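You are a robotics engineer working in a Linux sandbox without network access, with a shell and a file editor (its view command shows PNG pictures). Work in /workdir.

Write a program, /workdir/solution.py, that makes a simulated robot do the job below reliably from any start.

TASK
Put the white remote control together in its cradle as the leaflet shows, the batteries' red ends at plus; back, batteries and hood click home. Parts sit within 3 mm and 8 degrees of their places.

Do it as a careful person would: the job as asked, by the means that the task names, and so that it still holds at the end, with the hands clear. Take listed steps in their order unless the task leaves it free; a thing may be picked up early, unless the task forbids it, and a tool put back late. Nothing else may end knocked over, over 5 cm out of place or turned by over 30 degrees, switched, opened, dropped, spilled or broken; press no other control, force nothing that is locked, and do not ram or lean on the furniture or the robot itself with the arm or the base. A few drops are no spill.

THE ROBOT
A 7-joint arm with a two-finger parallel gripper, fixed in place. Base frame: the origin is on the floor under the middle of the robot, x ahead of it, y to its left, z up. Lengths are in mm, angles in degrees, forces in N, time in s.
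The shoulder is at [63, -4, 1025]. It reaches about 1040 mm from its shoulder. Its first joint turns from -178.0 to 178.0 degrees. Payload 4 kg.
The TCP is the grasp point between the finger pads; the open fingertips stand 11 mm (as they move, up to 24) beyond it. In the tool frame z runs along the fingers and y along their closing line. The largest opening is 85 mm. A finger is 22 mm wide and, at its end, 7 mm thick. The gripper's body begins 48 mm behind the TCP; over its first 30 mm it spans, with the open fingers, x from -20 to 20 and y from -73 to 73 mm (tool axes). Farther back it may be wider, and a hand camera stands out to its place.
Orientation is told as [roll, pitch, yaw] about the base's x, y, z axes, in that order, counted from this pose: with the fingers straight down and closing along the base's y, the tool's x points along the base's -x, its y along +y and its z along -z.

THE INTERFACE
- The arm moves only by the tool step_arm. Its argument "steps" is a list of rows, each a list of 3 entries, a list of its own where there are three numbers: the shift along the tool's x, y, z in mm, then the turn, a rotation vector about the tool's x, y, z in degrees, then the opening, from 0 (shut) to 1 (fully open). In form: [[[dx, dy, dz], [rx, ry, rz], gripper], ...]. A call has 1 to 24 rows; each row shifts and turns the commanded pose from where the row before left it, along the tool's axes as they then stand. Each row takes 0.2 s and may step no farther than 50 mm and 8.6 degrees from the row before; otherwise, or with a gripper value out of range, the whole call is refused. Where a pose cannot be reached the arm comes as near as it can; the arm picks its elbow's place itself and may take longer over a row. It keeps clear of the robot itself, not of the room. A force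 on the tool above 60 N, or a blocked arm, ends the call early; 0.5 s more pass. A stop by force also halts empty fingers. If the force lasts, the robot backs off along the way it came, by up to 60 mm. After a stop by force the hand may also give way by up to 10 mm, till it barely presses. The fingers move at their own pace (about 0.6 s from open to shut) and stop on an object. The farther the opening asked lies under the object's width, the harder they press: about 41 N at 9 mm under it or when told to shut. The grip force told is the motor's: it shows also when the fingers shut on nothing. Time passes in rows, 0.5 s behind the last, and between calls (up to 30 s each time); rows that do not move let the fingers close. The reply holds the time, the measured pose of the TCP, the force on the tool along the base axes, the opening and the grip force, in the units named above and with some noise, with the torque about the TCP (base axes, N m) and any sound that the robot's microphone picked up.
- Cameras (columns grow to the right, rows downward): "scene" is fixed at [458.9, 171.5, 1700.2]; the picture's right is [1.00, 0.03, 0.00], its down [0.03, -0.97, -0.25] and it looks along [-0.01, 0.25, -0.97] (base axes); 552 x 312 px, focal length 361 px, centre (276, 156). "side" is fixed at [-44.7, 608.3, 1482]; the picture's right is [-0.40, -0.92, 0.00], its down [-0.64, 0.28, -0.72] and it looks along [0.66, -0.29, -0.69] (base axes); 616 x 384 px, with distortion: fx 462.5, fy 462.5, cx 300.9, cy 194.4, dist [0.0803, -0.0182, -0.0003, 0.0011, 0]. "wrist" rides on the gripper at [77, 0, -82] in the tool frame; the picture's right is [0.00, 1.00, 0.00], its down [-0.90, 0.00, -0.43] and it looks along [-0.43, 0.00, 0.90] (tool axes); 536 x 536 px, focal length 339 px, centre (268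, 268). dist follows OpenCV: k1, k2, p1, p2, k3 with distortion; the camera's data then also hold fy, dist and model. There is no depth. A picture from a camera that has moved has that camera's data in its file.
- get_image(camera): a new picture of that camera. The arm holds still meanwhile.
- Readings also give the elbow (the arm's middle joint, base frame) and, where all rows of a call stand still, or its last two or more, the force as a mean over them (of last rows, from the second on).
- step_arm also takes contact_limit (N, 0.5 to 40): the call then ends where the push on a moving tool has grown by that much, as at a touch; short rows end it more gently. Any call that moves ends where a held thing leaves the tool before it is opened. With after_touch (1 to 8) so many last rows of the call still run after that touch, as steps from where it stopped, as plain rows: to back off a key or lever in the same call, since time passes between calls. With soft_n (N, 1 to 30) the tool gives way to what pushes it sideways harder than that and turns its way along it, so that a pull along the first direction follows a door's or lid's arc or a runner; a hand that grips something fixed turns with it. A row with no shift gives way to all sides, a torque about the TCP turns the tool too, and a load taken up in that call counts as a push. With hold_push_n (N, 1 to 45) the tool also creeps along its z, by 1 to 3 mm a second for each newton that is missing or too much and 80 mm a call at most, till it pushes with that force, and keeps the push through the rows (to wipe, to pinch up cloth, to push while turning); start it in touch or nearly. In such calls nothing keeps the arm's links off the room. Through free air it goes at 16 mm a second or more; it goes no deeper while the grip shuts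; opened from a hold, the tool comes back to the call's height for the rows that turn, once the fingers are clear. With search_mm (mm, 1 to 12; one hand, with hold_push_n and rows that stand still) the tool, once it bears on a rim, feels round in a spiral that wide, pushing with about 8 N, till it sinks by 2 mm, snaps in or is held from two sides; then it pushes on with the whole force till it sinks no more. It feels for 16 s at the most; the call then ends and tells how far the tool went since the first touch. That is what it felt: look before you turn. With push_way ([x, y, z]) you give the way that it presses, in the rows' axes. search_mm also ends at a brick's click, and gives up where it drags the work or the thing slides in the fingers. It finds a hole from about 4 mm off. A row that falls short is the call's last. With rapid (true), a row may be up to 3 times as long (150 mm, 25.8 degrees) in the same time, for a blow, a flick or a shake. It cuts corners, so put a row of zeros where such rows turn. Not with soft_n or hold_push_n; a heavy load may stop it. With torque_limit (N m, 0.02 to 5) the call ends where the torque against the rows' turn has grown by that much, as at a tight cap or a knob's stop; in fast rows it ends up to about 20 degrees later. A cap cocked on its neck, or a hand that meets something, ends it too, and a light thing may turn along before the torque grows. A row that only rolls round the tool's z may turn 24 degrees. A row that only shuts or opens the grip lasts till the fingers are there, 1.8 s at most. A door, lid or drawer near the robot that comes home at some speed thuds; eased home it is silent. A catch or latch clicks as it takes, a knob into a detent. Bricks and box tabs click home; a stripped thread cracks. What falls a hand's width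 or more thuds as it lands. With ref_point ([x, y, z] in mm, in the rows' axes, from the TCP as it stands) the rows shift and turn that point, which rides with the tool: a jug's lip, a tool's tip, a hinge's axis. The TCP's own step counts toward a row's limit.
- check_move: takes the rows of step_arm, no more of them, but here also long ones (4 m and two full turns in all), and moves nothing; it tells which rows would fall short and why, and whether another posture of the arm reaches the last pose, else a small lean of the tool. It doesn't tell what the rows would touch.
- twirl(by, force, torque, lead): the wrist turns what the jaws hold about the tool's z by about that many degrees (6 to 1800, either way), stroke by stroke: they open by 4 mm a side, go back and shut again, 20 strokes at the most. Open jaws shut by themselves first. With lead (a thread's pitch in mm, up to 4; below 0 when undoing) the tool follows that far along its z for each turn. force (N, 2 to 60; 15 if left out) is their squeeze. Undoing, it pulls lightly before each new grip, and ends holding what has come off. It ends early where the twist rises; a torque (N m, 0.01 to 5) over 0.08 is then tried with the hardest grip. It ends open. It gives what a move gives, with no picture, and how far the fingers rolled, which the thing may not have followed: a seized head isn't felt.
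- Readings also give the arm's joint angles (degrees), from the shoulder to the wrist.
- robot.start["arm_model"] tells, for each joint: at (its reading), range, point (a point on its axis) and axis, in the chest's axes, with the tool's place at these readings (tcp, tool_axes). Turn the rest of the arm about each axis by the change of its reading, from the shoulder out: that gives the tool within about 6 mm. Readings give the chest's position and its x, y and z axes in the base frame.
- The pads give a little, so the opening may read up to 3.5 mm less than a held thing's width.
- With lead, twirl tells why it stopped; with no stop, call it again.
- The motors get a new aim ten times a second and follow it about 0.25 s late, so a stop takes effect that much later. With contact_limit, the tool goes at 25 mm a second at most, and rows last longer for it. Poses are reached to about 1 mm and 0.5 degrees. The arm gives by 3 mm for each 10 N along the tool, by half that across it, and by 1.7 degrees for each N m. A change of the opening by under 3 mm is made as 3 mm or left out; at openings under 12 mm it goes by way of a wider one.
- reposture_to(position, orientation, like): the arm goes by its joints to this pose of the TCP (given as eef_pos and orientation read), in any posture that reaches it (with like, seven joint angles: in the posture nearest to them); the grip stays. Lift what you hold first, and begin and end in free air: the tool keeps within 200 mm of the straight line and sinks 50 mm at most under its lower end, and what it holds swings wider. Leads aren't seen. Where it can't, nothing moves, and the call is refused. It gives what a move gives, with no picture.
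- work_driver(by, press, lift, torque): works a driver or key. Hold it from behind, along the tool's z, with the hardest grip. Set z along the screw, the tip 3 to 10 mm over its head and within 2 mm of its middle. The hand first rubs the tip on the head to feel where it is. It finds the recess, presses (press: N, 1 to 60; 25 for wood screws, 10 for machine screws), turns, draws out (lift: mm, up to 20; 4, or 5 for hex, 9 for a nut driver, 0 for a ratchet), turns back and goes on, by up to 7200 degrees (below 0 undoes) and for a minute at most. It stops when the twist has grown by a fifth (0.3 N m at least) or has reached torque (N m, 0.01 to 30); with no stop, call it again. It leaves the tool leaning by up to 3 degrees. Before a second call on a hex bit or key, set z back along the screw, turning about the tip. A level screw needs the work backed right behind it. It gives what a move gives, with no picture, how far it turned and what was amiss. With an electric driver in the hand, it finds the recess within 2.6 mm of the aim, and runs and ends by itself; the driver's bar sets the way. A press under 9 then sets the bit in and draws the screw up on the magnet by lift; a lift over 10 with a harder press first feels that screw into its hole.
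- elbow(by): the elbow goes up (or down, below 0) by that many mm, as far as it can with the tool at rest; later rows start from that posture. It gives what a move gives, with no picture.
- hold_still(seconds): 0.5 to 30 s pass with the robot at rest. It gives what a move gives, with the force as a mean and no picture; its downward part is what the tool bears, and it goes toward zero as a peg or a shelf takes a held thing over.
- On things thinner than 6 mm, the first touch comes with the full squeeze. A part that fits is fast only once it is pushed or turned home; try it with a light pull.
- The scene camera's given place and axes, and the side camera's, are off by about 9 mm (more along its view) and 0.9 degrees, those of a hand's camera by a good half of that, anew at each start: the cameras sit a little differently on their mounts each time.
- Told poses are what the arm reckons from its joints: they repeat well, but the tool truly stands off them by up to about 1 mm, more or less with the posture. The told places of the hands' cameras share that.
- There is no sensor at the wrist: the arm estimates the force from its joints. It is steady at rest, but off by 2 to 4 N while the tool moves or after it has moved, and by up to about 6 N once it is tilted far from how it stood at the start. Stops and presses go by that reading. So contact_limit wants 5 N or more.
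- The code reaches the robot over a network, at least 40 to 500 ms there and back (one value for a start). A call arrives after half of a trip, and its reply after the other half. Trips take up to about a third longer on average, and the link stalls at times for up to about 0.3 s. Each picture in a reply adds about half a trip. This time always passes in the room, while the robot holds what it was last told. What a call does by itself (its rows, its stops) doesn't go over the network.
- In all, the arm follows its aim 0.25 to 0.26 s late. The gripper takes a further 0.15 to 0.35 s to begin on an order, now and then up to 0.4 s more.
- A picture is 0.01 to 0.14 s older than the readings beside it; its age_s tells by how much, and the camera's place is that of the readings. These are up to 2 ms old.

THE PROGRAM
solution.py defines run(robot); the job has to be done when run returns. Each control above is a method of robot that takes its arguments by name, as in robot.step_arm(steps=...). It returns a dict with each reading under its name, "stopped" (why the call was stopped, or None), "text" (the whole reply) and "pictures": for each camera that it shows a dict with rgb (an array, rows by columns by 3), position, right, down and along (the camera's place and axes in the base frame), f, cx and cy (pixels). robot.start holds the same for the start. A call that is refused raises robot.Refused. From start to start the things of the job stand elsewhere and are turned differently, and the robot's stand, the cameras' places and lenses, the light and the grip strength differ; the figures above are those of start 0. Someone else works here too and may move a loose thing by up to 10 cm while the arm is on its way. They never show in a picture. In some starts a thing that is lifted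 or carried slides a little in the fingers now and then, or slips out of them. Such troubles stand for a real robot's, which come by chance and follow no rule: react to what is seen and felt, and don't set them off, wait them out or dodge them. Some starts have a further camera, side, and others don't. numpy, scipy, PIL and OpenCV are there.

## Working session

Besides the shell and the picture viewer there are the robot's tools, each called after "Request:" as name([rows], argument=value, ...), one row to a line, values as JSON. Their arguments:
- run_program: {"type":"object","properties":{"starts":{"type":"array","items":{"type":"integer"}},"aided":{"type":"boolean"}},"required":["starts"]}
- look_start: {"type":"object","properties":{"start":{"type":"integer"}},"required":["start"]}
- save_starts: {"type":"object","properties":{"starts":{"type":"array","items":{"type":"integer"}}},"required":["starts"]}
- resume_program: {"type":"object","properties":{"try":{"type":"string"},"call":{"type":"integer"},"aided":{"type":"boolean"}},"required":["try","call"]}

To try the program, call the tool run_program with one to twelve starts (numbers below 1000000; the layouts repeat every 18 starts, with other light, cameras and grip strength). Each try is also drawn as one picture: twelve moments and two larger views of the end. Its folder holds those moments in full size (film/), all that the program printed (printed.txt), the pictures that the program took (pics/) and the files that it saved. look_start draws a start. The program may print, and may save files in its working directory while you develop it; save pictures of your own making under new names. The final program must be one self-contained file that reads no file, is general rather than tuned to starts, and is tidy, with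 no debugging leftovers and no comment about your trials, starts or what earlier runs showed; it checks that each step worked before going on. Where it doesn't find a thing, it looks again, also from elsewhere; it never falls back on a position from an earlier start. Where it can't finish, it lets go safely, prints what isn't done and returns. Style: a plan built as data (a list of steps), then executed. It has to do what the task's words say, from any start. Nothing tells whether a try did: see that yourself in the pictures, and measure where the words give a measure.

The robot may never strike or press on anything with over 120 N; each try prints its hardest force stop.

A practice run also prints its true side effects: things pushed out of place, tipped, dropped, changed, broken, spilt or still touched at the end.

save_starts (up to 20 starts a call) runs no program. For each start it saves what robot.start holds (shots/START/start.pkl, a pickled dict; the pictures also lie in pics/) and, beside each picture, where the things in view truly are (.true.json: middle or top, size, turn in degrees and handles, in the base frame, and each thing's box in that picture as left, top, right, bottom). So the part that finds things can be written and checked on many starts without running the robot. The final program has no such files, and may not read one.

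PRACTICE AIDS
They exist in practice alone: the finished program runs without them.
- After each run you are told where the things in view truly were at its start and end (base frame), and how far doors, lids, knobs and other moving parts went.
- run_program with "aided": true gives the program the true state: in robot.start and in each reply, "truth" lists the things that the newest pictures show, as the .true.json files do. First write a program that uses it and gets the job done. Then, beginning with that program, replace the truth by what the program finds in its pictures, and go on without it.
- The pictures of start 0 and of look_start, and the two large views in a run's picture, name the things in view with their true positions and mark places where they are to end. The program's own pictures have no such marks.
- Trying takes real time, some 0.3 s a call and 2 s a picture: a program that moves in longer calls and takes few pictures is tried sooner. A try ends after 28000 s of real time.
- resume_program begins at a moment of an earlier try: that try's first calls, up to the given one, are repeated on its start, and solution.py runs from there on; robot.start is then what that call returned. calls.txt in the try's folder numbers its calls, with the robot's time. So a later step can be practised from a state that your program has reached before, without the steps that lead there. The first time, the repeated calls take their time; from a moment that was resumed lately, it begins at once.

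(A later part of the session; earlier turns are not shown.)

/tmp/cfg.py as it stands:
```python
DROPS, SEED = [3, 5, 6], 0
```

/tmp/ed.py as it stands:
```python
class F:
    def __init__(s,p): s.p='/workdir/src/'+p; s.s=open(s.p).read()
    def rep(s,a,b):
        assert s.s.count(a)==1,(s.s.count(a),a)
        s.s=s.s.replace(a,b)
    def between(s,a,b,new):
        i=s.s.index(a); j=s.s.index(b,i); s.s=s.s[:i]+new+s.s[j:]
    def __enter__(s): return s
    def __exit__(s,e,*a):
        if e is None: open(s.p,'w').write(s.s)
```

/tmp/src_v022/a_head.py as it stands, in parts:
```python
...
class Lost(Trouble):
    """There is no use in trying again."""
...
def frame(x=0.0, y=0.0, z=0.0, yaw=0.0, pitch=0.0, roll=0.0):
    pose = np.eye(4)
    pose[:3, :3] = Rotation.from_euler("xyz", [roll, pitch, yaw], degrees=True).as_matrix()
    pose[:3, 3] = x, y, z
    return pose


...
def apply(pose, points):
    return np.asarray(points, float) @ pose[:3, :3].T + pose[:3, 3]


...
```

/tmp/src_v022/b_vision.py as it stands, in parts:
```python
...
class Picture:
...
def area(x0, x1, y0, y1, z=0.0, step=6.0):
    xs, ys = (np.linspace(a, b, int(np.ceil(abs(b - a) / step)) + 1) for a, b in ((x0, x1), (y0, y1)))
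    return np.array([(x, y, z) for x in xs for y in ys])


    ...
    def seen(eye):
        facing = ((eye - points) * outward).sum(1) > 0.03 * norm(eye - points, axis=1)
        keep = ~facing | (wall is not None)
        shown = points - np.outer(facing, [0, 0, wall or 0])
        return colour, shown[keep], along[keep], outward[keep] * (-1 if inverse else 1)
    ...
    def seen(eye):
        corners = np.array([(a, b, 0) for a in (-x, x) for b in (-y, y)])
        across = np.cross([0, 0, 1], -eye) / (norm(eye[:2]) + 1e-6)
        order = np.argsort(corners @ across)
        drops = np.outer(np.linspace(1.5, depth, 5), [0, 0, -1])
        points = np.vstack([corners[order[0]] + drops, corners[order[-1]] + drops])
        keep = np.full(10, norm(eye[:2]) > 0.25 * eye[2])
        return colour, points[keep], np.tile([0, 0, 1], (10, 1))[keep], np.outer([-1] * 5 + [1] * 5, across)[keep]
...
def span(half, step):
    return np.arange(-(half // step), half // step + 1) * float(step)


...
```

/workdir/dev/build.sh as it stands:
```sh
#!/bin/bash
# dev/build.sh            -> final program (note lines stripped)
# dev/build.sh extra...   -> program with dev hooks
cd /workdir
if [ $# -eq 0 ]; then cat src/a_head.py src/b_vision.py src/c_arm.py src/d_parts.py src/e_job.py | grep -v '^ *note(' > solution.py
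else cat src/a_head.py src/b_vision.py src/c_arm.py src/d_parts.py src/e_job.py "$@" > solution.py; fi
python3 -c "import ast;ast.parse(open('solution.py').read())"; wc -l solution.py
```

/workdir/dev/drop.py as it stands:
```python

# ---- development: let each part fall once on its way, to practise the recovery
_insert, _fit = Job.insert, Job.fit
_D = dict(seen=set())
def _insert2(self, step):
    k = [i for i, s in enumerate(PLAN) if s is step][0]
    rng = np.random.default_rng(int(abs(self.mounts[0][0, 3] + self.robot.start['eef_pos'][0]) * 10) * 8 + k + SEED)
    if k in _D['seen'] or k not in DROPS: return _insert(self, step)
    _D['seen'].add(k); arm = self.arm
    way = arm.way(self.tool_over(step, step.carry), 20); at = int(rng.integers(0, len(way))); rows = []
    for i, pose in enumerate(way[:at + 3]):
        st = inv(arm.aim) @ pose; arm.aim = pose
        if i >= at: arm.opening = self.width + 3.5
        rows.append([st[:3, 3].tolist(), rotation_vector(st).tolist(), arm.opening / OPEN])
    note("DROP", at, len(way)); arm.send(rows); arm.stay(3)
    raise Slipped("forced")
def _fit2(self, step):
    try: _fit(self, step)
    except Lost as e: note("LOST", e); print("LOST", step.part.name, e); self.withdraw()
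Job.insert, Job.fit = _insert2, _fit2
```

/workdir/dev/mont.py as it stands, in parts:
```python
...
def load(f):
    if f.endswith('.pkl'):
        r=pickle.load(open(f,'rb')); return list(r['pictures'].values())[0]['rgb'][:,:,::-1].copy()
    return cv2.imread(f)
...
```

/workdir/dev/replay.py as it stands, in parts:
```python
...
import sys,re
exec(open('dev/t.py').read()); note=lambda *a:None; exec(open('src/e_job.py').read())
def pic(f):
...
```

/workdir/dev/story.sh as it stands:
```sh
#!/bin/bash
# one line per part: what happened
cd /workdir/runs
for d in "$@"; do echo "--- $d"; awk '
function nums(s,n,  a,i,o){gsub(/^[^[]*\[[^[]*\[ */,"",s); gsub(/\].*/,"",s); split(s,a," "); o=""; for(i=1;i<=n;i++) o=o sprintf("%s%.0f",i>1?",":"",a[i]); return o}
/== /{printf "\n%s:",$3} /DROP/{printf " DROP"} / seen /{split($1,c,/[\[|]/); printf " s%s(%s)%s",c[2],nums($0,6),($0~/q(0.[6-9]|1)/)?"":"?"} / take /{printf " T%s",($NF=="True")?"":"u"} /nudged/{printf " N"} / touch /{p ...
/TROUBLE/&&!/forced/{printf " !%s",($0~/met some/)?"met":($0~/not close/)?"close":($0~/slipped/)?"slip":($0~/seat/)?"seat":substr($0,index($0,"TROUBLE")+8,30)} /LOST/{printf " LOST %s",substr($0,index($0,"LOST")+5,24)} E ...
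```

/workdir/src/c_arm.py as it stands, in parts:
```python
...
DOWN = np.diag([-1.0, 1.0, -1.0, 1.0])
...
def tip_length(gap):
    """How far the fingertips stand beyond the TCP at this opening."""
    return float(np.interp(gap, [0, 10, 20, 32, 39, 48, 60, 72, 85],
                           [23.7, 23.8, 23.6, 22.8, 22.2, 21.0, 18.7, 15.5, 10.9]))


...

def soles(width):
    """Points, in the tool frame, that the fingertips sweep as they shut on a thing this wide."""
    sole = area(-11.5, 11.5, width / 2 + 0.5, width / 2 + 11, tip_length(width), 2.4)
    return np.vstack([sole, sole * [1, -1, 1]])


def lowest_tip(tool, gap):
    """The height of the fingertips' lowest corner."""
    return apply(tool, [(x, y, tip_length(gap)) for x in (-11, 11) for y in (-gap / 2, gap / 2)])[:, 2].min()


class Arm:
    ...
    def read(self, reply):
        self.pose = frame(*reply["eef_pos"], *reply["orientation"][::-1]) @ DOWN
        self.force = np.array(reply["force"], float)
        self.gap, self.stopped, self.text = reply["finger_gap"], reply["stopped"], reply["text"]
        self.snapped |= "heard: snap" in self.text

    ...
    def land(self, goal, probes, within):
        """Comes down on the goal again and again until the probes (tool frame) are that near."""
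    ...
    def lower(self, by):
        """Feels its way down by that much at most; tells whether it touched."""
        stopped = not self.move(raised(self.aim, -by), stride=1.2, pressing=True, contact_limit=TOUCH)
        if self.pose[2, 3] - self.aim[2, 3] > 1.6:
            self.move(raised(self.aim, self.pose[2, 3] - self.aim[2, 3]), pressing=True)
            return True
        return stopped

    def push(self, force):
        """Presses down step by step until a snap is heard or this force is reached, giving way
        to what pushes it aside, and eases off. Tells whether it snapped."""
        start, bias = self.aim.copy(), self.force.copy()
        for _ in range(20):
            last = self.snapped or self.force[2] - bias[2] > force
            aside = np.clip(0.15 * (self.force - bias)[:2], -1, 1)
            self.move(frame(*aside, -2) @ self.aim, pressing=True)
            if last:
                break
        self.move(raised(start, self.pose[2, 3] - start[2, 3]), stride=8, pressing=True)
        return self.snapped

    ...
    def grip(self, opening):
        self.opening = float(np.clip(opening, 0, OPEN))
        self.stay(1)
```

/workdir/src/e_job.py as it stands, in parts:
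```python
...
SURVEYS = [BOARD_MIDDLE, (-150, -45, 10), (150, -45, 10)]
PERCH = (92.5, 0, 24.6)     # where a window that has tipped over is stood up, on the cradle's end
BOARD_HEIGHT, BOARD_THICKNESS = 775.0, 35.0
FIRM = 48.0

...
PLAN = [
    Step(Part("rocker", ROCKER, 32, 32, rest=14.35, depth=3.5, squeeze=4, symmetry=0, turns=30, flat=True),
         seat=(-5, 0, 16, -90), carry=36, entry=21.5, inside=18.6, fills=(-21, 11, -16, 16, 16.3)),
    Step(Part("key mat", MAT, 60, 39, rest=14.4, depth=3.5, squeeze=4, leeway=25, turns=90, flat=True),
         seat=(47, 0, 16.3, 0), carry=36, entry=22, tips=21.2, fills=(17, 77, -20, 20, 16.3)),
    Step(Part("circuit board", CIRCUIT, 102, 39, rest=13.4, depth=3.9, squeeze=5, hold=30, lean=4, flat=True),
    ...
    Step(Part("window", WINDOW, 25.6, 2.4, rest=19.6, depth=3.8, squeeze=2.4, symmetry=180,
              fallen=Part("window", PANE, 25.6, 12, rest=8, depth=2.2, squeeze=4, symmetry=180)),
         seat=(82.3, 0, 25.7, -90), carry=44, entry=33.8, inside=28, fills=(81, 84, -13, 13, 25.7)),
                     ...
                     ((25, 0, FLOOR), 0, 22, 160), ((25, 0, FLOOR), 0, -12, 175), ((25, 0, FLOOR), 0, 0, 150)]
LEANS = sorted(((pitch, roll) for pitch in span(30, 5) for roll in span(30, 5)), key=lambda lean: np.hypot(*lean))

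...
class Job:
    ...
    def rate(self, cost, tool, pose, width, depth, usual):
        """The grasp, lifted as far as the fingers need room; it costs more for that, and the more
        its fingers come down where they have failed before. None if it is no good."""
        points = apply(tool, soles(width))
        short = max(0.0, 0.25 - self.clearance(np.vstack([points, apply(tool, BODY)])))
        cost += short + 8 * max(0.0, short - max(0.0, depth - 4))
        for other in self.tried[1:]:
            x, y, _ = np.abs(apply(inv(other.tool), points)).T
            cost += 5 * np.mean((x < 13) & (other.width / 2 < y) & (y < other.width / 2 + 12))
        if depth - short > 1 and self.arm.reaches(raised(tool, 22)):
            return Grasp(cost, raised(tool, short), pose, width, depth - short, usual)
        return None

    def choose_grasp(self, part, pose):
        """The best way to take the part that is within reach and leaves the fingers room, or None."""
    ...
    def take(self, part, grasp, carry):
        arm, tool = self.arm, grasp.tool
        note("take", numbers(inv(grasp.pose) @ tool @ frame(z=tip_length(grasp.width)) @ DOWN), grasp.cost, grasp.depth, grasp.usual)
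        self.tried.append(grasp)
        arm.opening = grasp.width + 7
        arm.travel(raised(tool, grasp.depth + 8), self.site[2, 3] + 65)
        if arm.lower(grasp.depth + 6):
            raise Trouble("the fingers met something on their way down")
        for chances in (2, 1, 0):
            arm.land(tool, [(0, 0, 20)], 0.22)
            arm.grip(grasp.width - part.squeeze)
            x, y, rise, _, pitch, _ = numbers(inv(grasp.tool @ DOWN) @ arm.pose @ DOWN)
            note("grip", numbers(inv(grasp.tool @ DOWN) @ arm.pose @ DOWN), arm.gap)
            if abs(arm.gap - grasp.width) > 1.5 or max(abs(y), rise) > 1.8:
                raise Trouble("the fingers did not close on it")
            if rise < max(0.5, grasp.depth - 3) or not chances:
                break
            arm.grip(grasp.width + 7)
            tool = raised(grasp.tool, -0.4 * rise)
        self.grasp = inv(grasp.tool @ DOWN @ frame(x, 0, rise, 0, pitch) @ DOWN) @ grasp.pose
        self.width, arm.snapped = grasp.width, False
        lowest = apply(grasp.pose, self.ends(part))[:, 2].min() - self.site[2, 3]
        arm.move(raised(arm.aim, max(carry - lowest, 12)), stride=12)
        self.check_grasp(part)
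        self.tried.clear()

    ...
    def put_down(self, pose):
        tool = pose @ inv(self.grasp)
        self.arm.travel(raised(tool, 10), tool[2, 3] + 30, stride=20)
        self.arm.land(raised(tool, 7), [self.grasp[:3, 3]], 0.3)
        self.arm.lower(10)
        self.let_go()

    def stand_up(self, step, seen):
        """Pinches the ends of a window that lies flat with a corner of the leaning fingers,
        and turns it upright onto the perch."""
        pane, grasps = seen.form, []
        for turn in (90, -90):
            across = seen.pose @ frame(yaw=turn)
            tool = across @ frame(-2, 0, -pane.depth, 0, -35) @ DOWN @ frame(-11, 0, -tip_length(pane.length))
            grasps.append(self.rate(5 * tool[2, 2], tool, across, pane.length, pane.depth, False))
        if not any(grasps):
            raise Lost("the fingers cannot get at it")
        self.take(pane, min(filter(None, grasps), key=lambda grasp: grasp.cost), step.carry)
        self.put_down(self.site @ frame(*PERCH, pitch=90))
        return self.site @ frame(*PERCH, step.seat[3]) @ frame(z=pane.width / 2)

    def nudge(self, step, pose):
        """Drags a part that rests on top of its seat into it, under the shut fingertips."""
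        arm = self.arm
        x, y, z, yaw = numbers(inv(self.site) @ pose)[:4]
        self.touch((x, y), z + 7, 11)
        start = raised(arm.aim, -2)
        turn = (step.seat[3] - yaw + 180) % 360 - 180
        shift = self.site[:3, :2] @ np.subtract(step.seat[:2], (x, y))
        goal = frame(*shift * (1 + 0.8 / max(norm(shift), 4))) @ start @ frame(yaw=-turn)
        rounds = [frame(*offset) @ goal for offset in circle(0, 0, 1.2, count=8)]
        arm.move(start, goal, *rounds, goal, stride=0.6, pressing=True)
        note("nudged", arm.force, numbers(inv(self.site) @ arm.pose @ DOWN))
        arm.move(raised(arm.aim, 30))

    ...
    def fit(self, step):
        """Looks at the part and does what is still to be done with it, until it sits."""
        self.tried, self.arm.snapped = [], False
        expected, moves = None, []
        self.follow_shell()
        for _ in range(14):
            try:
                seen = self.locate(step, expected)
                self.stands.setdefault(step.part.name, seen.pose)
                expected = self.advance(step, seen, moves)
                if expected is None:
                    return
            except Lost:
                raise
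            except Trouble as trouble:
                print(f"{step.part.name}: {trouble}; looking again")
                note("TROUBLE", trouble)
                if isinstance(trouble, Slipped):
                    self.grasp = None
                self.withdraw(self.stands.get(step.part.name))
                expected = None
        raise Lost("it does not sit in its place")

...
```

```bash
cd /workdir; dev/story.sh 023_start{1003,1004,1005,1006,1007,1010} | grep -E "^(---|window|battery)" | cut -c1-640; for s in 1003 1004; do echo; awk '/== window/{p=1} /== back/{p=0} p' runs/023_start$s/log.txt | grep -v cand | cut -c1-140 | sed 's/  */ /g' | sed -n '8,42p'; done
```

```text
--- 023_start1003
window: s201(140,4,19,-90,-1,-0) T DROP s229(123,-4,2,-109,1,0) Tu !close s263(124,-1,2,-109,1,1) Tu !close !a view is out of reach !a view is out of reach s307(68,66,2,-104,1,2) LOST the fingers cannot get a
battery: s382(205,29,11,0,-1,0) T DROP s406(14,2,37,1,-0,-0) T s430(-57,-7,29,1,-0,-0) P s446(-57,-7,24,1,-1,-0)
battery: s460(205,-21,11,-0,-1,0) T DROP s487(126,-11,4,-1,-1,0) T !met s506(126,-11,5,-1,-0,0) T !met s525(126,-11,5,-2,-0,-0) T s562(-57,7,29,-0,-0,0) P s581(-57,7,24,-0,-1,0)
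--- 023_start1004
window: s189(140,4,20,-90,2,-2) T DROP s213(105,1,3,-92,0,-24) Tu !close s235(106,1,3,-91,1,-3) Tu !met s251(106,1,2,-91,0,-3) Tu !slip s284(107,5,2,-94,-0,-0) s294(107,5,3,-94,3,-2) Tu !met s314(107,5,2,-94,1,-1) Tu !close s348(107,6,2,-94,1,-3) Tu !close s382(107,8,2,-94,0,-0) s392(107,8,2,-94,1,-4) Tu !close s426(107,9,3,-94,1,-1) Tu !close s460(107,10,2,-95,1,2) LOST the fingers cannot get a
battery: s539(205,29,11,-0,-1,0) T DROP s568(76,11,37,-0,1,-0) T s606(-57,-8,30,0,1,0) P s622(-57,-7,24,0,-0,0)
battery: s637(205,-21,11,-0,-0,-0) T DROP s670(-4,4,37,-0,0,0) T s707(-57,7,29,0,-1,-0) P s723(-57,7,24,-0,-1,0)
--- 023_start1005
window: s199(140,4,20,-90,0,-0) T DROP s231(79,0,25,-90,1,-14) Tu s255(112,1,2,-86,-0,-2) Tu s278(86,0,22,-90,2,-0) Tu s309(92,0,30,-92,1,-1) T !seat s406(140,4,19,-89,1,-0) T s438(82,0,26,-90,0,-3)
battery: s511(206,29,10,0,-1,-0) T DROP s541(75,11,37,-0,1,0) T s575(-57,-8,29,0,-0,0) P s587(-57,-7,24,0,-0,0)
battery: s599(205,-22,11,-0,-0,0) T DROP s626(46,-4,37,-0,-0,-0) T s651(-57,7,30,-0,-1,0) P s666(-57,7,24,-0,-1,-0)
--- 023_start1006
window: s210(140,4,19,-90,1,-1) T DROP s241(122,3,3,-92,1,-6) Tu s276(85,-8,23,-89,-5,-0) LOST the fingers cannot get a
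battery: s497(205,33,11,1,-0,0) T DROP s527(73,9,39,0,1,-0) T s559(-57,-7,30,-0,-0,0) P s575(-57,-7,25,-0,-1,-0)
battery: s590(206,-19,11,0,-0,0) T DROP s620(-42,5,34,-7,-27,-0) T s647(-57,8,31,-1,-4,-0) T s695(-56,11,32,-3,-2,-0) T !met s712(-56,13,33,-1,-2,-0) T s761(-57,9,32,1,2,0) T s788(-58,8,32,5,2,0) T s819(-58,8,32,4,1,-0) T s858(-58,8,33,3,2,-0) T s885(-57,8,33,2,2,-0) T s923(-57,8,32,4,1,-0) T s950(-58,8,32,1,3,-0) T s979(-58,8,32,5,1,0) T s1023(-57,9,32,2,2,0) T LOST it does not sit in its p
--- 023_start1007
window: s186(140,4,20,-89,2,0) T DROP s216(75,-2,25,-93,9,1) LOST the fingers cannot get a
battery: s285(205,29,11,0,-0,-0) T DROP s310(205,-21,11,-0,-1,-0) T s339(-57,-7,30,1,5,-0) P s355(-57,-8,24,0,-1,-0)
battery: s367(188,28,11,7,-15,-0) T !close s390(188,28,11,7,-16,-0) T !close s415(188,28,10,7,-14,-0) T !close s436(188,28,11,7,-15,-0) T !close s468(188,28,11,7,-16,-0) T !close s486(188,28,11,7,-15,-0) T !close s508(188,28,10,7,-16,-0) Tu s538(205,29,11,-0,-1,0) T DROP s566(62,19,37,-1,0,-0) T s600(-57,6,30,0,-1,0) P s616(-57,7,24,0,-2,-0)
--- 023_start1010
window: s202(140,5,20,-90,0,-2) T DROP s229(84,1,23,-90,1,1) Tu s263(92,1,31,-91,0,-0) T s306(82,0,26,-90,0,-1)
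battery: s369(206,30,11,-0,-0,0) T DROP s401(205,-20,11,-0,-1,0) T s433(-57,-7,30,0,-0,0) P s449(-58,-7,25,0,-0,0)
battery: s464(120,30,5,36,-0,0) T DROP s497(-12,15,37,9,-0,-0) T s526(-57,7,30,-0,-1,0) P s546(-57,7,24,0,-2,-0)

[215|313] TROUBLE forced
[220|319] T red window [122.8 -4.7 0.2] yaw -45.10 tilt 90 [-0.8 2.2]
[229|333] seen [ 122.92 -4.45 2.04 -109.37 0.76 0.42] q1.00 s1.00 flat
[229|333] take [ 7. -0.01 5.1 0. -35. 0. ] 4.78 1.21 False
[248|364] grip [ 2.33 -1.52 0.08 0.57 -0.44 -0.28] 21.60
[248|364] TROUBLE the fingers did not close on it
[254|375] T red window [124.2 -0.5 0.2] yaw -42.10 tilt 90 [-0.8 2.2]
[263|389] seen [ 124.32 -0.62 1.96 -108.9 0.92 1.4 ] q0.96 s1.00 flat
[263|389] take [ 6.98 -0.02 5.21 0. -35. -0. ] 5.71 1.10 False
[274|410] ! heard: thud [4.6, 2.4, 0.6]
[274|410] grip [-0.21 -2.41 1.27 0.12 -0. -0.31] 22.10
[274|410] TROUBLE the fingers did not close on it
[280|421] T round blue rocker [-5.9 -3. 12.2] yaw -1.10 tilt 0 [ 9.2 15.2]
[280|421] T black key mat [46.5 -3.1 12.2] yaw -0.10 tilt 0 [ 9.2 15.2]
[280|421] T green circuit board [25.9 -3.8 19.2] yaw -1.10 tilt 0 [15.2 22.2]
[280|421] T red window [67.1 65.4 0.2] yaw -38.10 tilt 90 [-0.8 2.2]
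[280|421] T back shell [ 123.3 -104.4 12.2] yaw -0.10 tilt 0 [ 5.2 19.2]
[280|421] T yellow battery [204.1 -25.4 10.2] yaw -0.10 tilt 0 [ 5.2 15.2]
[280|421] T yellow battery [204.9 24.8 10.2] yaw -0.10 tilt 0 [ 5.2 15.2]
[280|421] T white battery hood [ -31.6 -107.6 9.2] yaw -0.10 tilt 0 [ 5.2 13.2]
[280|421] T front shell [-0.9 -2.3 16.2] yaw -0.10 tilt 0 [11.2 21.2]
[280|421] T thick cradle board [ -1. -47.5 -8.8] yaw -0.10 tilt 0 [-34.8 18.2]
[284|428] TROUBLE a view is out of reach
[293|445] TROUBLE a view is out of reach
[307|468] seen [ 68. 65.63 1.93 -104.35 1.43 1.63] q1.00 s0.91 flat
[307|468] LOST the fingers cannot get at it

[202|230] TROUBLE forced
[207|235] T red window [104.2 1.4 0.1] yaw 9.90 tilt 90 [-0.9 2.1]
[213|243] seen [104.87 1.09 3.49 -91.52 0.2 -24.43] q0.90 s0.98 flat
[213|243] take [ 7.01 -0. 4.11 0. -35. -0. ] -4.92 2.20 False
[223|259] grip [-0.01 -0.14 0.22 0.08 -0.13 0.01] 21.30
[223|259] TROUBLE the fingers did not close on it
[235|275] seen [105.73 1.31 2.82 -91.37 0.91 -3.31] q0.98 s0.96 flat
[235|275] take [ 7. 0. 4.27 -0. -35. -0. ] -2.85 2.04 False
[239|283] TROUBLE the fingers met something on their way down
[251|300] seen [105.82 1.31 2.36 -91.48 0.26 -3.05] q0.98 s0.96 flat
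[251|300] take [ 6.99 0. 4.46 0. -35. -0. ] 3.90 1.85 False
[269|324] ! stopped in row 1: the held thing left the tool; the commanded pose is now the measured one [1.3, -0.3, 0.9]
[269|324] TROUBLE the part slipped out of the fingers
[275|332] T green circuit board [25. 0.1 19.1] yaw -0.10 tilt 0 [15.1 22.1]
[275|332] T red window [106.3 4.9 0.1] yaw 11.90 tilt 90 [-0.9 2.1]
[284|344] seen [106.69 4.83 1.97 -94.04 -0.27 -0.25] q0.65 s0.76 flat
[294|356] seen [106.62 4.72 2.62 -93.84 2.57 -1.96] q0.94 s1.00 flat
[294|356] take [ 6.97 0.05 5.21 0. -35. -0. ] 12.93 1.10 False
[299|366] TROUBLE the fingers met something on their way down
[314|386] seen [106.78 4.81 2.21 -94. 0.66 -1.17] q0.96 s1.00 flat
[314|386] take [ 7. 0.01 4.86 -0. -35. -0. ] 14.62 1.45 False
[333|409] grip [ 2.69 -0.74 -0.28 -0.02 -0.27 -0.12] 21.70
[333|409] TROUBLE the fingers did not close on it
[348|430] seen [106.69 5.67 2.19 -93.64 0.55 -3.29] q0.83 s1.00 flat
[348|430] take [ 6.97 0.01 4.74 0. -35. -0. ] 17.07 1.56 False
[367|454] grip [ 2.17 1.15 0.53 -0.25 -0.19 0.09] 21.30
[367|454] TROUBLE the fingers did not close on it
[373|463] T red window [107. 8.5 0.1] yaw 10.90 tilt 90 [-0.9 2.1]
[382|474] seen [107.14 8.49 1.89 -94.41 0.29 -0.45] q0.67 s0.77 flat
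[392|486] seen [107.16 8.35 2.48 -94.37 0.71 -3.96] q1.00 s0.99 flat
[392|486] take [ 6.98 0. 4.49 -0. -35. 0. ] 14.30 1.82 False
[411|510] grip [ 1.68 1. 1.2 0.02 -0.26 0.29] 21.70
[411|510] TROUBLE the fingers did not close on it
[417|519] T yellow battery [203.9 28.9 10.1] yaw -0.10 tilt 0 [ 5.1 15.1]
[417|519] T thick cradle board [ -1.2 -45.8 -8.9] yaw -0.10 tilt 0 [-34.9 18.1]
```

```bash
cd /workdir; cat > /tmp/edit4.py <<'E'
exec(open('/tmp/ed.py').read())
with F('c_arm.py') as f:
    f.between('def soles(width):','def lowest_tip','''def swept(width):
    """Points, in the tool frame, that the fingers sweep as they shut on a thing this wide."""
    sole = area(-11.5, 11.5, width / 2 + 0.5, width / 2 + 11, tip_length(width), 2.4)
    finger = np.vstack([sole] + [sole[np.abs(sole[:, 0]) > 11] - [0, 0, up] for up in range(4, 30, 4)])
    return np.vstack([finger, finger * [1, -1, 1]])


''')
with F('e_job.py') as f:
    f.rep("apply(tool, soles(width))","apply(tool, swept(width))")
    f.between('    def stand_up(','    def nudge(','''    def stand_up(self, step, seen):
        """Pinches the ends of a window that lies flat with a corner of the leaning fingers and turns
        it upright onto the perch. Where there is no room for that, it is moved to the clearing first."""
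        pane = seen.form
        grasps = [self.choose_grasp(pane, seen.pose)]
        for turn in (90, -90):
            across = seen.pose @ frame(yaw=turn)
            tool = across @ frame(-2, 0, -pane.depth, 0, -35) @ DOWN @ frame(-11, 0, -tip_length(pane.length))
            grasps.append(self.rate(10 * tool[2, 2], tool, across, pane.length, pane.depth, True))
        grasp = min(filter(None, grasps), key=lambda grasp: grasp.cost, default=None)
        if not grasp:
            raise Lost("the fingers cannot get at it")
        self.take(pane, grasp, step.carry)
        if grasp is grasps[0]:
            self.put_down(self.site @ frame(*CLEARING, step.seat[3]))
            return self.site @ frame(*CLEARING, step.seat[3])
        self.put_down(self.site @ frame(*PERCH, pitch=90))
        return self.site @ frame(*PERCH, step.seat[3]) @ frame(z=pane.width / 2)

''')
    f.rep('''PERCH = (92.5, 0, 24.6)     # where a window that has tipped over is stood up, on the cradle's end
''','''PERCH = (92.5, 0, 24.6)     # where a window that has tipped over is stood up, on the cradle's end
CLEARING = (122, -44, 2.4)  # a free spot on the board
''')
    f.rep("depth=2.2, squeeze=4, symmetry=180)","depth=2.2, squeeze=4, symmetry=180, turns=90)")
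    f.rep('''            arm.land(tool, [(0, 0, 20)], 0.22)
            arm.grip(grasp.width - part.squeeze)
''','''            arm.land(tool, [(0, 0, 20)], 0.22)
            if grasp.depth < 2.5:
                arm.lower(1.2)
            arm.grip(grasp.width - part.squeeze)
''')
    f.rep("if rise < max(0.5, grasp.depth - 3) or","if rise < max(0.5, grasp.depth - 3) or")
    f.rep("for _ in range(14):\n            try:","for _ in range(20):\n            try:")
    f.rep("for pitch in span(30, 5) for roll in span(30, 5)","for pitch in span(40, 5) for roll in span(40, 5)")
E
python3 /tmp/edit4.py
cat >> dev/drop.py <<'E'
if 'LAST' in globals(): PLAN = PLAN[:LAST + 1]
E
python3 dev/mont.py /tmp/a.png 2 1.3 - $(ls runs/023_start1006/pics/*wrist*.png | sed -n '1p') $(python3 - <<'E'
import pickle,cv2
r=pickle.load(open('/workdir/runs/023_start1007/p216.pkl','rb')); cv2.imwrite('/tmp/b.png',r['pictures']['wrist']['rgb'][:,:,::-1]); print('/tmp/b.png')
E
)
```

```text
(no output)
```

View /tmp/a.png

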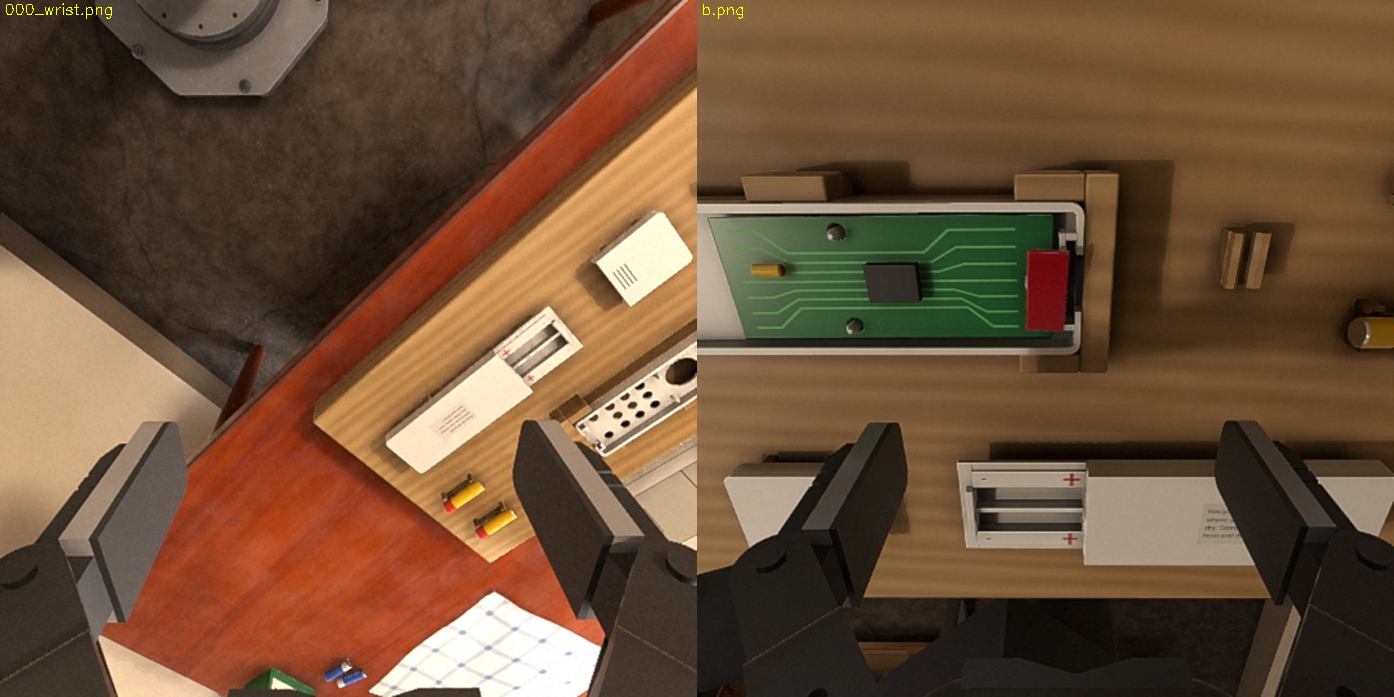

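```bash
cd /workdir; sed -i 's/arm.lower(1.2)/arm.lower(4)/' src/e_job.py; echo "DROPS, SEED, LAST = [3], 0, 3" > /tmp/cfg.py; sed -i '$d' dev/drop.py; echo "if 'LAST' in globals(): PLAN = PLAN[:LAST + 1]" >> /tmp/cfg.py; dev/build.sh dev/debug.py dev/drop.py /tmp/cfg.py
```

```text
1201 solution.py
```

Request:
run_program(starts=[1003,1004,1006,1007,1008,1011], aided=true)

```text
start 1003: the program ran to its end; ended at 313 s after 209 calls; force stops 0; side effects: none; picture: runs/024_start1003/film.png
truly, at the start (base frame, mm): round blue rocker middle [191.0, 672.0, 785.0], turned -45.0 degrees; black key mat middle [251.0, 612.0, 785.0], turned -45.0 degrees; green circuit board middle [286.0, 732.0, 789.0], turned -45.0 degrees; red window middle [516.0, 502.0, 788.0], turned -45.0 degrees; back shell middle [431.0, 438.0, 787.0], turned -45.0 degrees; yellow battery middle [544.0, 438.0, 785.0], turned -45.0 degrees; yellow battery middle [580.0, 474.0, 785.0], turned -45.0 degrees; white battery hood middle [318.0, 544.0, 784.0], turned -45.0 degrees; thick cradle board middle [382.0, 566.0, 766.0], turned -45.0 degrees; front shell middle [414.0, 598.0, 791.0], turned -45.0 degrees
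truly, at the end (base frame, mm): round blue rocker middle [410.0, 602.0, 787.0], turned -33.0 degrees; black key mat middle [447.0, 564.0, 787.0], turned -45.0 degrees; green circuit board middle [432.0, 579.0, 794.0], turned -45.0 degrees; red window middle [490.0, 528.0, 775.0], turned -30.0 degrees; back shell middle [431.0, 438.0, 787.0], turned -45.0 degrees; yellow battery middle [544.0, 438.0, 785.0], turned -45.0 degrees; yellow battery middle [580.0, 474.0, 785.0], turned -45.0 degrees; white battery hood middle [318.0, 544.0, 784.0], turned -45.0 degrees; front shell middle [414.0, 598.0, 791.0], turned -45.0 degrees; thick cradle board middle [382.0, 566.0, 766.0], turned -45.0 degrees; remote leaflet middle [575.0, 750.0, 873.0], turned -49.0 degrees
truly, parts that move: wipe pack lid turns from 0 (shut) to 150 (open) degrees: -0 at the start, -0 to -0 on the way, -0 at the end
window: forced; looking again
LOST window the fingers cannot get at it
The remote control is put together.

start 1004: the program ran to its end; ended at 833 s after 622 calls; force stops 0; side effects: none; picture: runs/024_start1004/film.png
truly, at the start (base frame, mm): round blue rocker middle [297.0, 566.0, 785.0], turned -45.0 degrees; black key mat middle [357.0, 506.0, 785.0], turned -45.0 degrees; green circuit board middle [392.0, 626.0, 789.0], turned -45.0 degrees; red window middle [622.0, 396.0, 788.0], turned -45.0 degrees; back shell middle [537.0, 332.0, 787.0], turned -45.0 degrees; yellow battery middle [650.0, 332.0, 785.0], turned -45.0 degrees; yellow battery middle [686.0, 368.0, 785.0], turned -45.0 degrees; white battery hood middle [424.0, 438.0, 784.0], turned -45.0 degrees
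truly, at the end (base frame, mm): round blue rocker middle [517.0, 496.0, 787.0], turned -45.0 degrees; black key mat middle [554.0, 459.0, 787.0], turned -45.0 degrees; green circuit board middle [538.0, 473.0, 794.0], turned -45.0 degrees; red window middle [591.0, 423.0, 780.0], turned -45.0 degrees; back shell middle [537.0, 332.0, 787.0], turned -45.0 degrees; yellow battery middle [650.0, 336.0, 785.0], turned -45.0 degrees; yellow battery middle [685.0, 369.0, 785.0], turned -45.0 degrees; white battery hood middle [424.0, 439.0, 784.0], turned -45.0 degrees; front shell middle [520.0, 492.0, 791.0], turned -45.0 degrees; thick cradle board middle [488.0, 460.0, 766.0], turned -45.0 degrees; remote leaflet middle [687.0, 639.0, 873.0], turned -44.0 degrees
truly, parts that move: wipe pack lid turns from 0 (shut) to 150 (open) degrees: -0 at the start, -0 to -0 on the way, -0 at the end
window: forced; looking again
window: the fingers met something on their way down; looking again
window: the fingers met something on their way down; looking again
window: the fingers met something on their way down; looking again
window: the fingers met something on their way down; looking again
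window: the arm did not get there: out of reach; looking again
window: the arm did not get there: out of reach; looking again
window: the arm did not get there: out of reach; looking again
window: the arm did not get there: out of reach; looking again
window: the arm did not get there: out of reach; looking again
window: the arm did not get there: out of reach; looking again
window: the arm did not get there: out of reach; looking again
window: the arm did not get there: out of reach; looking again
window: the arm did not get there: out of reach; looking again
window: the arm did not get there: out of reach; looking again
window: the arm did not get there: out of reach; looking again
window: the arm did not get there: out of reach; looking again
window: the arm did not get there: out of reach; looking again
window: the arm did not get there: out of reach; looking again
window: the arm did not get there: out of reach; looking again
LOST window it does not sit in its place
The remote control is put together.

start 1006: the program ran to its end; ended at 885 s after 696 calls; force stops 0; side effects: none; picture: runs/024_start1006/film.png
truly, at the start (base frame, mm): round blue rocker middle [262.0, 601.0, 785.0], turned -45.0 degrees; black key mat middle [322.0, 541.0, 785.0], turned -45.0 degrees; green circuit board middle [357.0, 661.0, 789.0], turned -45.0 degrees; red window middle [587.0, 431.0, 788.0], turned -45.0 degrees; back shell middle [502.0, 368.0, 787.0], turned -45.0 degrees; yellow battery middle [615.0, 368.0, 785.0], turned -45.0 degrees; yellow battery middle [650.0, 403.0, 785.0], turned -45.0 degrees; white battery hood middle [389.0, 474.0, 784.0], turned -45.0 degrees; thick cradle board middle [452.0, 495.0, 766.0], turned -45.0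 degrees; front shell middle [484.0, 527.0, 791.0], turned -45.0 degrees
truly, at the end (base frame, mm): round blue rocker middle [481.0, 531.0, 787.0], turned -45.0 degrees; black key mat middle [518.0, 494.0, 787.0], turned -45.0 degrees; green circuit board middle [503.0, 509.0, 794.0], turned -45.0 degrees; red window middle [538.0, 409.0, 775.0], turned -114.0 degrees; back shell middle [502.0, 368.0, 787.0], turned -45.0 degrees; yellow battery middle [615.0, 368.0, 785.0], turned -45.0 degrees; yellow battery middle [650.0, 403.0, 785.0], turned -45.0 degrees; white battery hood middle [389.0, 474.0, 784.0], turned -45.0 degrees; front shell middle [484.0, 527.0, 791.0], turned -45.0 degrees; thick cradle board middle [452.0, 495.0, 766.0], turned -45.0 degrees; remote leaflet middle [624.0, 693.0, 873.0], turned -47.0 degrees
truly, parts that move: wipe pack lid turns from 0 (shut) to 150 (open) degrees: -0 at the start, -0 to -0 on the way, -0 at the end
window: forced; looking again
window: the fingers did not close on it; looking again
window: the part slipped out of the fingers; looking again
window: the fingers did not close on it; looking again
window: the fingers did not close on it; looking again
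window: the fingers did not close on it; looking again
window: the fingers met something on their way down; looking again
window: the fingers did not close on it; looking again
window: the fingers did not close on it; looking again
window: the fingers did not close on it; looking again
window: a view is out of reach; looking again
window: the fingers did not close on it; looking again
window: the fingers did not close on it; looking again
LOST window the fingers cannot get at it
The remote control is put together.

start 1007: the program ran to its end; ended at 258 s after 217 calls; force stops 0; side effects: none; picture: runs/024_start1007/film.png
truly, at the start (base frame, mm): round blue rocker middle [120.0, 530.0, 785.0], turned -45.0 degrees; black key mat middle [180.0, 470.0, 785.0], turned -45.0 degrees; green circuit board middle [216.0, 590.0, 789.0], turned -45.0 degrees; red window middle [445.0, 361.0, 788.0], turned -45.0 degrees; back shell middle [361.0, 297.0, 787.0], turned -45.0 degrees; yellow battery middle [474.0, 297.0, 785.0], turned -45.0 degrees; yellow battery middle [509.0, 332.0, 785.0], turned -45.0 degrees; white battery hood middle [247.0, 403.0, 784.0], turned -45.0 degrees; front shell middle [343.0, 456.0, 791.0], turned -45.0 degrees; thick cradle board middle [311.0, 424.0, 766.0], turned -45.0 degrees; remote leaflet middle [496.0, 611.0, 873.0], turned -48.0 degrees
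truly, at the end (base frame, mm): round blue rocker middle [339.0, 460.0, 787.0], turned -45.0 degrees; black key mat middle [376.0, 423.0, 787.0], turned -45.0 degrees; green circuit board middle [362.0, 438.0, 794.0], turned -45.0 degrees; red window middle [401.0, 398.0, 794.0], turned -45.0 degrees; back shell middle [361.0, 297.0, 787.0], turned -45.0 degrees; yellow battery middle [474.0, 297.0, 785.0], turned -45.0 degrees; yellow battery middle [509.0, 332.0, 785.0], turned -45.0 degrees; white battery hood middle [247.0, 403.0, 784.0], turned -45.0 degrees; front shell middle [343.0, 456.0, 791.0], turned -45.0 degrees; thick cradle board middle [311.0, 424.0, 766.0], turned -45.0 degrees; remote leaflet middle [496.0, 611.0, 873.0], turned -48.0 degrees; blue bottle cap middle [620.0, 746.0, 898.0], turned -135.0 degrees
truly, parts that move: wipe pack lid turns from 0 (shut) to 150 (open) degrees: -0 at the start, -0 to -0 on the way, -0 at the end
window: forced; looking again
The remote control is put together.

start 1008: the program ran to its end; ended at 439 s after 342 calls; force stops 0; side effects: none; picture: runs/024_start1008/film.png
truly, at the start (base frame, mm): round blue rocker middle [332.0, 530.0, 785.0], turned -45.0 degrees; black key mat middle [392.0, 470.0, 785.0], turned -45.0 degrees; green circuit board middle [428.0, 591.0, 789.0], turned -45.0 degrees; red window middle [658.0, 361.0, 788.0], turned -45.0 degrees; back shell middle [573.0, 297.0, 787.0], turned -45.0 degrees; yellow battery middle [686.0, 297.0, 785.0], turned -45.0 degrees; yellow battery middle [721.0, 332.0, 785.0], turned -45.0 degrees; white battery hood middle [460.0, 403.0, 784.0], turned -45.0 degrees
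truly, at the end (base frame, mm): round blue rocker middle [551.0, 459.0, 787.0], turned -46.0 degrees; black key mat middle [589.0, 423.0, 787.0], turned -45.0 degrees; green circuit board middle [574.0, 438.0, 794.0], turned -45.0 degrees; red window middle [568.0, 382.0, 775.0], turned -20.0 degrees; back shell middle [573.0, 297.0, 787.0], turned -45.0 degrees; yellow battery middle [686.0, 297.0, 785.0], turned -45.0 degrees; yellow battery middle [721.0, 333.0, 785.0], turned -45.0 degrees; white battery hood middle [460.0, 403.0, 784.0], turned -45.0 degrees; front shell middle [555.0, 456.0, 791.0], turned -45.0 degrees; thick cradle board middle [523.0, 424.0, 766.0], turned -45.0 degrees; remote leaflet middle [701.0, 623.0, 873.0], turned -43.0 degrees
truly, parts that move: wipe pack lid turns from 0 (shut) to 150 (open) degrees: -0 at the start, -0 to -0 on the way, -0 at the end
window: forced; looking again
window: a view is out of reach; looking again
window: the fingers did not close on it; looking again
window: the fingers did not close on it; looking again
LOST window the fingers cannot get at it
The remote control is put together.

start 1011: the program ran to its end; ended at 330 s after 217 calls; force stops 0; side effects: none; picture: runs/024_start1011/film.png
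truly, at the start (base frame, mm): round blue rocker middle [226.0, 636.0, 785.0], turned -45.0 degrees; black key mat middle [286.0, 576.0, 785.0], turned -45.0 degrees; green circuit board middle [322.0, 697.0, 789.0], turned -45.0 degrees; red window middle [551.0, 467.0, 788.0], turned -45.0 degrees; back shell middle [467.0, 403.0, 787.0], turned -45.0 degrees; yellow battery middle [580.0, 403.0, 785.0], turned -45.0 degrees; yellow battery middle [615.0, 439.0, 785.0], turned -45.0 degrees; white battery hood middle [353.0, 509.0, 784.0], turned -45.0 degrees; thick cradle board middle [417.0, 530.0, 766.0], turned -45.0 degrees
truly, at the end (base frame, mm): round blue rocker middle [446.0, 565.0, 787.0], turned -45.0 degrees; black key mat middle [483.0, 528.0, 787.0], turned -45.0 degrees; green circuit board middle [467.0, 543.0, 794.0], turned -45.0 degrees; red window middle [526.0, 492.0, 780.0], turned -45.0 degrees; back shell middle [467.0, 403.0, 787.0], turned -45.0 degrees; yellow battery middle [580.0, 403.0, 785.0], turned -45.0 degrees; yellow battery middle [615.0, 439.0, 785.0], turned -45.0 degrees; white battery hood middle [353.0, 509.0, 784.0], turned -45.0 degrees; front shell middle [449.0, 562.0, 791.0], turned -45.0 degrees; thick cradle board middle [417.0, 530.0, 766.0], turned -45.0 degrees; remote leaflet middle [585.0, 718.0, 873.0], turned -46.0 degrees; blue bottle cap middle [726.0, 852.0, 898.0], turned -135.0 degrees
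truly, parts that move: wipe pack lid turns from 0 (shut) to 150 (open) degrees: -0 at the start, -0 to -0 on the way, -0 at the end
window: forced; looking again
LOST window the fingers cannot get at it
The remote control is put together.
```

```bash
cd /workdir; dev/story.sh 024_start{1003,1004,1006,1007,1008,1011} | grep -E "^(---|window)" | sed 's/the arm did not get there: out/reach/g' | cut -c1-700; for s in 1006 1008; do echo; awk '/== window/{p=1} /== back/{p=0} p' runs/024_start$s/log.txt | grep -E "take|grip|TROUBLE|T red|seen" | cut -c1-140 | sed 's/  */ /g' | sed -n '6,28p'; done;  grep -m2 -A1 "out of reach, app" runs/024_start1004/log.txt | cut -c1-200;  grep -m3 "take" <(awk '/DROP/{p=1} p' runs/024_start1004/log.txt)
```

```text
--- 024_start1003
window: s183(140,4,19,-90,2,-2) T DROP s205(104,4,1,-90,-1,-1) LOST the fingers cannot get a
--- 024_start1004
window: s186(140,4,20,-90,0,-0) T DROP s208(222,-21,23,-53,63,32)? s217(115,-177,38,-92,30,-2)? s227(117,-184,12,-115,-8,23)? s240(-14,-188,3,-92,1,-1)? s250(-14,-174,35,-74,0,0)? s257(-17,-177,38,-77,27,18)? s266(221,-21,26,-129,67,-35) s272(220,28,24,-126,68,-19)? s278(221,-21,25,-47,65,37) T !met s293(218,-22,25,-63,71,25)? s299(224,31,8,-118,-56,-11)? s305(216,-22,23,-77,71,15) s317(-12,-184,4,-105,0,-0)? s327(-12,-184,5,-74,-0,0)? s334(-12,-179,23,-92,0,-1)? s343(220,-25,1,-92,53,-3)? s349(220,-21,14,-69,58,-11)? s355(222,29,14,-63,60,-11)? T !met s370(224,32,3,-128,-55,41)? s376(216,-16,22,-166,-62,71)? s384(221,26,1,-93,52,-5)? s396(-14,-186,7,-90,6,-1)? s406(-10,-187,4,-89,1,0)? s416
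--- 024_start1006
window: s195(140,4,20,-90,-0,-1) T DROP s220(108,2,3,-91,1,-2) Tu s251(111,-44,6,-96,48,46)? s264(123,-45,2,180,0,-4) Tu !close s288(47,-58,1,-2,-0,1) Tu !slip s326(126,-45,2,2,0,1) T !close s355(126,-49,2,-179,0,-2) Tu s390(111,-41,12,-96,52,83) s403(123,-44,2,179,-0,-2) Tu s431(114,-48,-7,-95,46,-7)? s444(122,-44,2,-0,2,-0) T !close s472(122,-39,2,1,1,0) T !close s499(123,-32,2,6,0,2) Tu !met s518(123,-32,2,6,1,-0) T !close s543(123,-33,2,6,0,1) T !close s567(123,-35,2,-175,-0,-0) T !close !a view is out of reach s600(123,-40,2,5,-0,-0) T !close s625(130,-34,2,-175,-0,-1) Tu s654(116,-43,10,-95,49,-5)? s667(122,-45,2,0,-1,2) T !close s692(121,-46,1,2,-0,1) LOST the fingers cannot get a
--- 024_start1007
window: s193(140,5,20,-90,0,-1) T DROP s215(83,0,26,-90,-1,1)
--- 024_start1008
window: s200(139,5,20,-90,0,-2) T DROP !a view is out of reach s244(79,0,25,-90,1,-17) T s281(92,-0,31,-90,0,-0)? s290(64,-43,15,-78,0,-2) T !close s312(56,-46,2,-77,0,2) T !close s338(62,-44,2,-76,3,2) LOST the fingers cannot get a
--- 024_start1011
window: s188(139,4,20,-90,1,0) T DROP s213(104,5,12,-90,1,1) LOST the fingers cannot get a

[211|254] T red window [106.9 2.7 1.1] yaw 14.90 tilt 90 [0.1 3.1]
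[220|266] seen [107.95 2.5 2.73 -90.56 0.56 -1.61] q1.00 s1.00 flat
[220|266] take [ 0. 0. -2.03 -0. -2. 0. ] 5.60 2.20 False
[229|279] grip [-0.12 0.42 -0.26 0.21 -0.01 0.04] 26.00
[232|281] T red window [106.9 2.7 42.1] yaw -73.10 tilt 90 [41.1 43.1]
[246|301] T red window [121.7 -44.7 1.1] yaw -73.10 tilt 90 [0.1 3.1]
[251|307] seen [110.95 -44.25 5.89 -95.68 47.99 46.04] q0.44 s0.53 
[264|322] seen [122.64 -44.94 1.97 179.54 0.34 -3.71] q1.00 s1.00 flat
[264|322] take [-0.02 0. -1.53 0. -4. -0. ] 9.09 1.88 False
[273|337] grip [-0.17 0.04 0.1 0.01 -0.11 -0.24] 21.60
[273|337] TROUBLE the fingers did not close on it
[279|344] T red window [ 46. -58. 1.1] yaw -75.10 tilt 90 [0.1 3.1]
[288|354] seen [ 47.48 -57.99 1.45 -2.12 -0.3 1.22] q0.97 s1.00 flat
[288|354] take [-0.02 0.01 -0.92 0. -2. 0. ] 15.57 1.09 False
[299|370] grip [-0.37 -0.01 -0.08 -0.03 -0.02 -0. ] 26.00
[302|373] T red window [ 46. -58. 43.1] yaw -6.10 tilt 90 [42.1 45.1]
[311|383] TROUBLE the part slipped out of the fingers
[317|390] T red window [125.2 -45.4 1.1] yaw -69.10 tilt 90 [0.1 3.1]
[326|400] seen [126.08 -45.37 1.78 2.13 0.21 1.05] q0.97 s1.00 flat
[326|400] take [-0. 0.02 -1.18 0. 0. -0. ] 9.20 1.18 True
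[340|418] grip [-0.47 1. 2.1 0.12 -0.11 -0.05] 6.80
[340|418] TROUBLE the fingers did not close on it
[346|426] T red window [125.2 -48.2 1.1] yaw -70.10 tilt 90 [0.1 3.1]

[226|260] T red window [77.9 1.1 23. ] yaw 0.00 tilt 66 [20. 27.]
[230|267] TROUBLE a view is out of reach
[244|286] seen [ 78.74 0.21 24.64 -89.86 0.8 -16.68] q0.86 s0.96 flat
[244|286] take [ 7.01 0. 4.11 -0. -35. 0. ] -9.49 2.20 True
[253|301] grip [-1.16 -0.12 -2.32 -0.03 0.12 0.04] 26.00
[256|303] T red window [77.9 1.1 45. ] yaw 1.00 tilt 66 [41. 49.]
[278|357] T red window [ 63.8 -42.7 6. ] yaw 11.00 tilt 20 [ 0. 12.]
[281|361] seen [ 92.25 -0. 30.62 -89.78 0. -0. ] q0.16 s0.05 flat
[290|373] seen [ 64.05 -43.44 15.37 -78.22 0.48 -2.13] q0.80 s0.72 
[290|373] take [ 2.5 -0. -3.8 -0. 0. -0. ] 0.25 3.80 True
[297|384] grip [-0.29 -0.34 0.07 -0.04 -0.08 0.03] 0.00
[297|384] TROUBLE the fingers did not close on it
[303|390] T red window [ 56. -44.8 1. ] yaw 25.00 tilt 90 [0. 3.]
[312|402] seen [ 55.85 -45.68 2.17 -77.31 0.14 2.47] q0.95 s1.00 flat
[312|402] take [ 2.5 0.05 -1.16 -0. 0. -0. ] 9.64 1.16 True
[323|416] grip [-0.58 0.69 0.87 -0.15 0.06 0.03] 6.70
[323|416] TROUBLE the fingers did not close on it
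[329|422] T red window [ 61. -42.7 1. ] yaw 25.00 tilt 90 [0. 3.]
[338|434] seen [ 61.52 -43.91 1.8 -76.5 2.55 2.28] q0.97 s1.00 flat
[532|728]    ! out of reach, approached as far as the arm can: row 5 (row 5: joint 7 at its end (1 is at the shoulder); short [0.6, -1.6, 0.4]
[532|728] TROUBLE the arm did not get there: out of reach
[534|730]    ! out of reach, approached as far as the arm can: row 3 (row 3: joint 6, 7 at its end (1 is at the shoulder); sh [0.3, 1.3, -1.0]
[537|732] cand 0.50@[ 216.   31.   25. -123.] 0.49@[ 218.  -19.   17. -117.] 0.48@[216.  31.  20. -84.]
[278|335] take [ 0.  -0.  -3.8  0.   0.   0. ] 0.00 3.80 True
[355|453] take [-0.  -0.  -3.8  0.   0.   0. ] 0.00 3.80 True
[440|581] take [ 0.  -0.  -3.8  0.   0.  -0. ] 1.38 3.80 True
```

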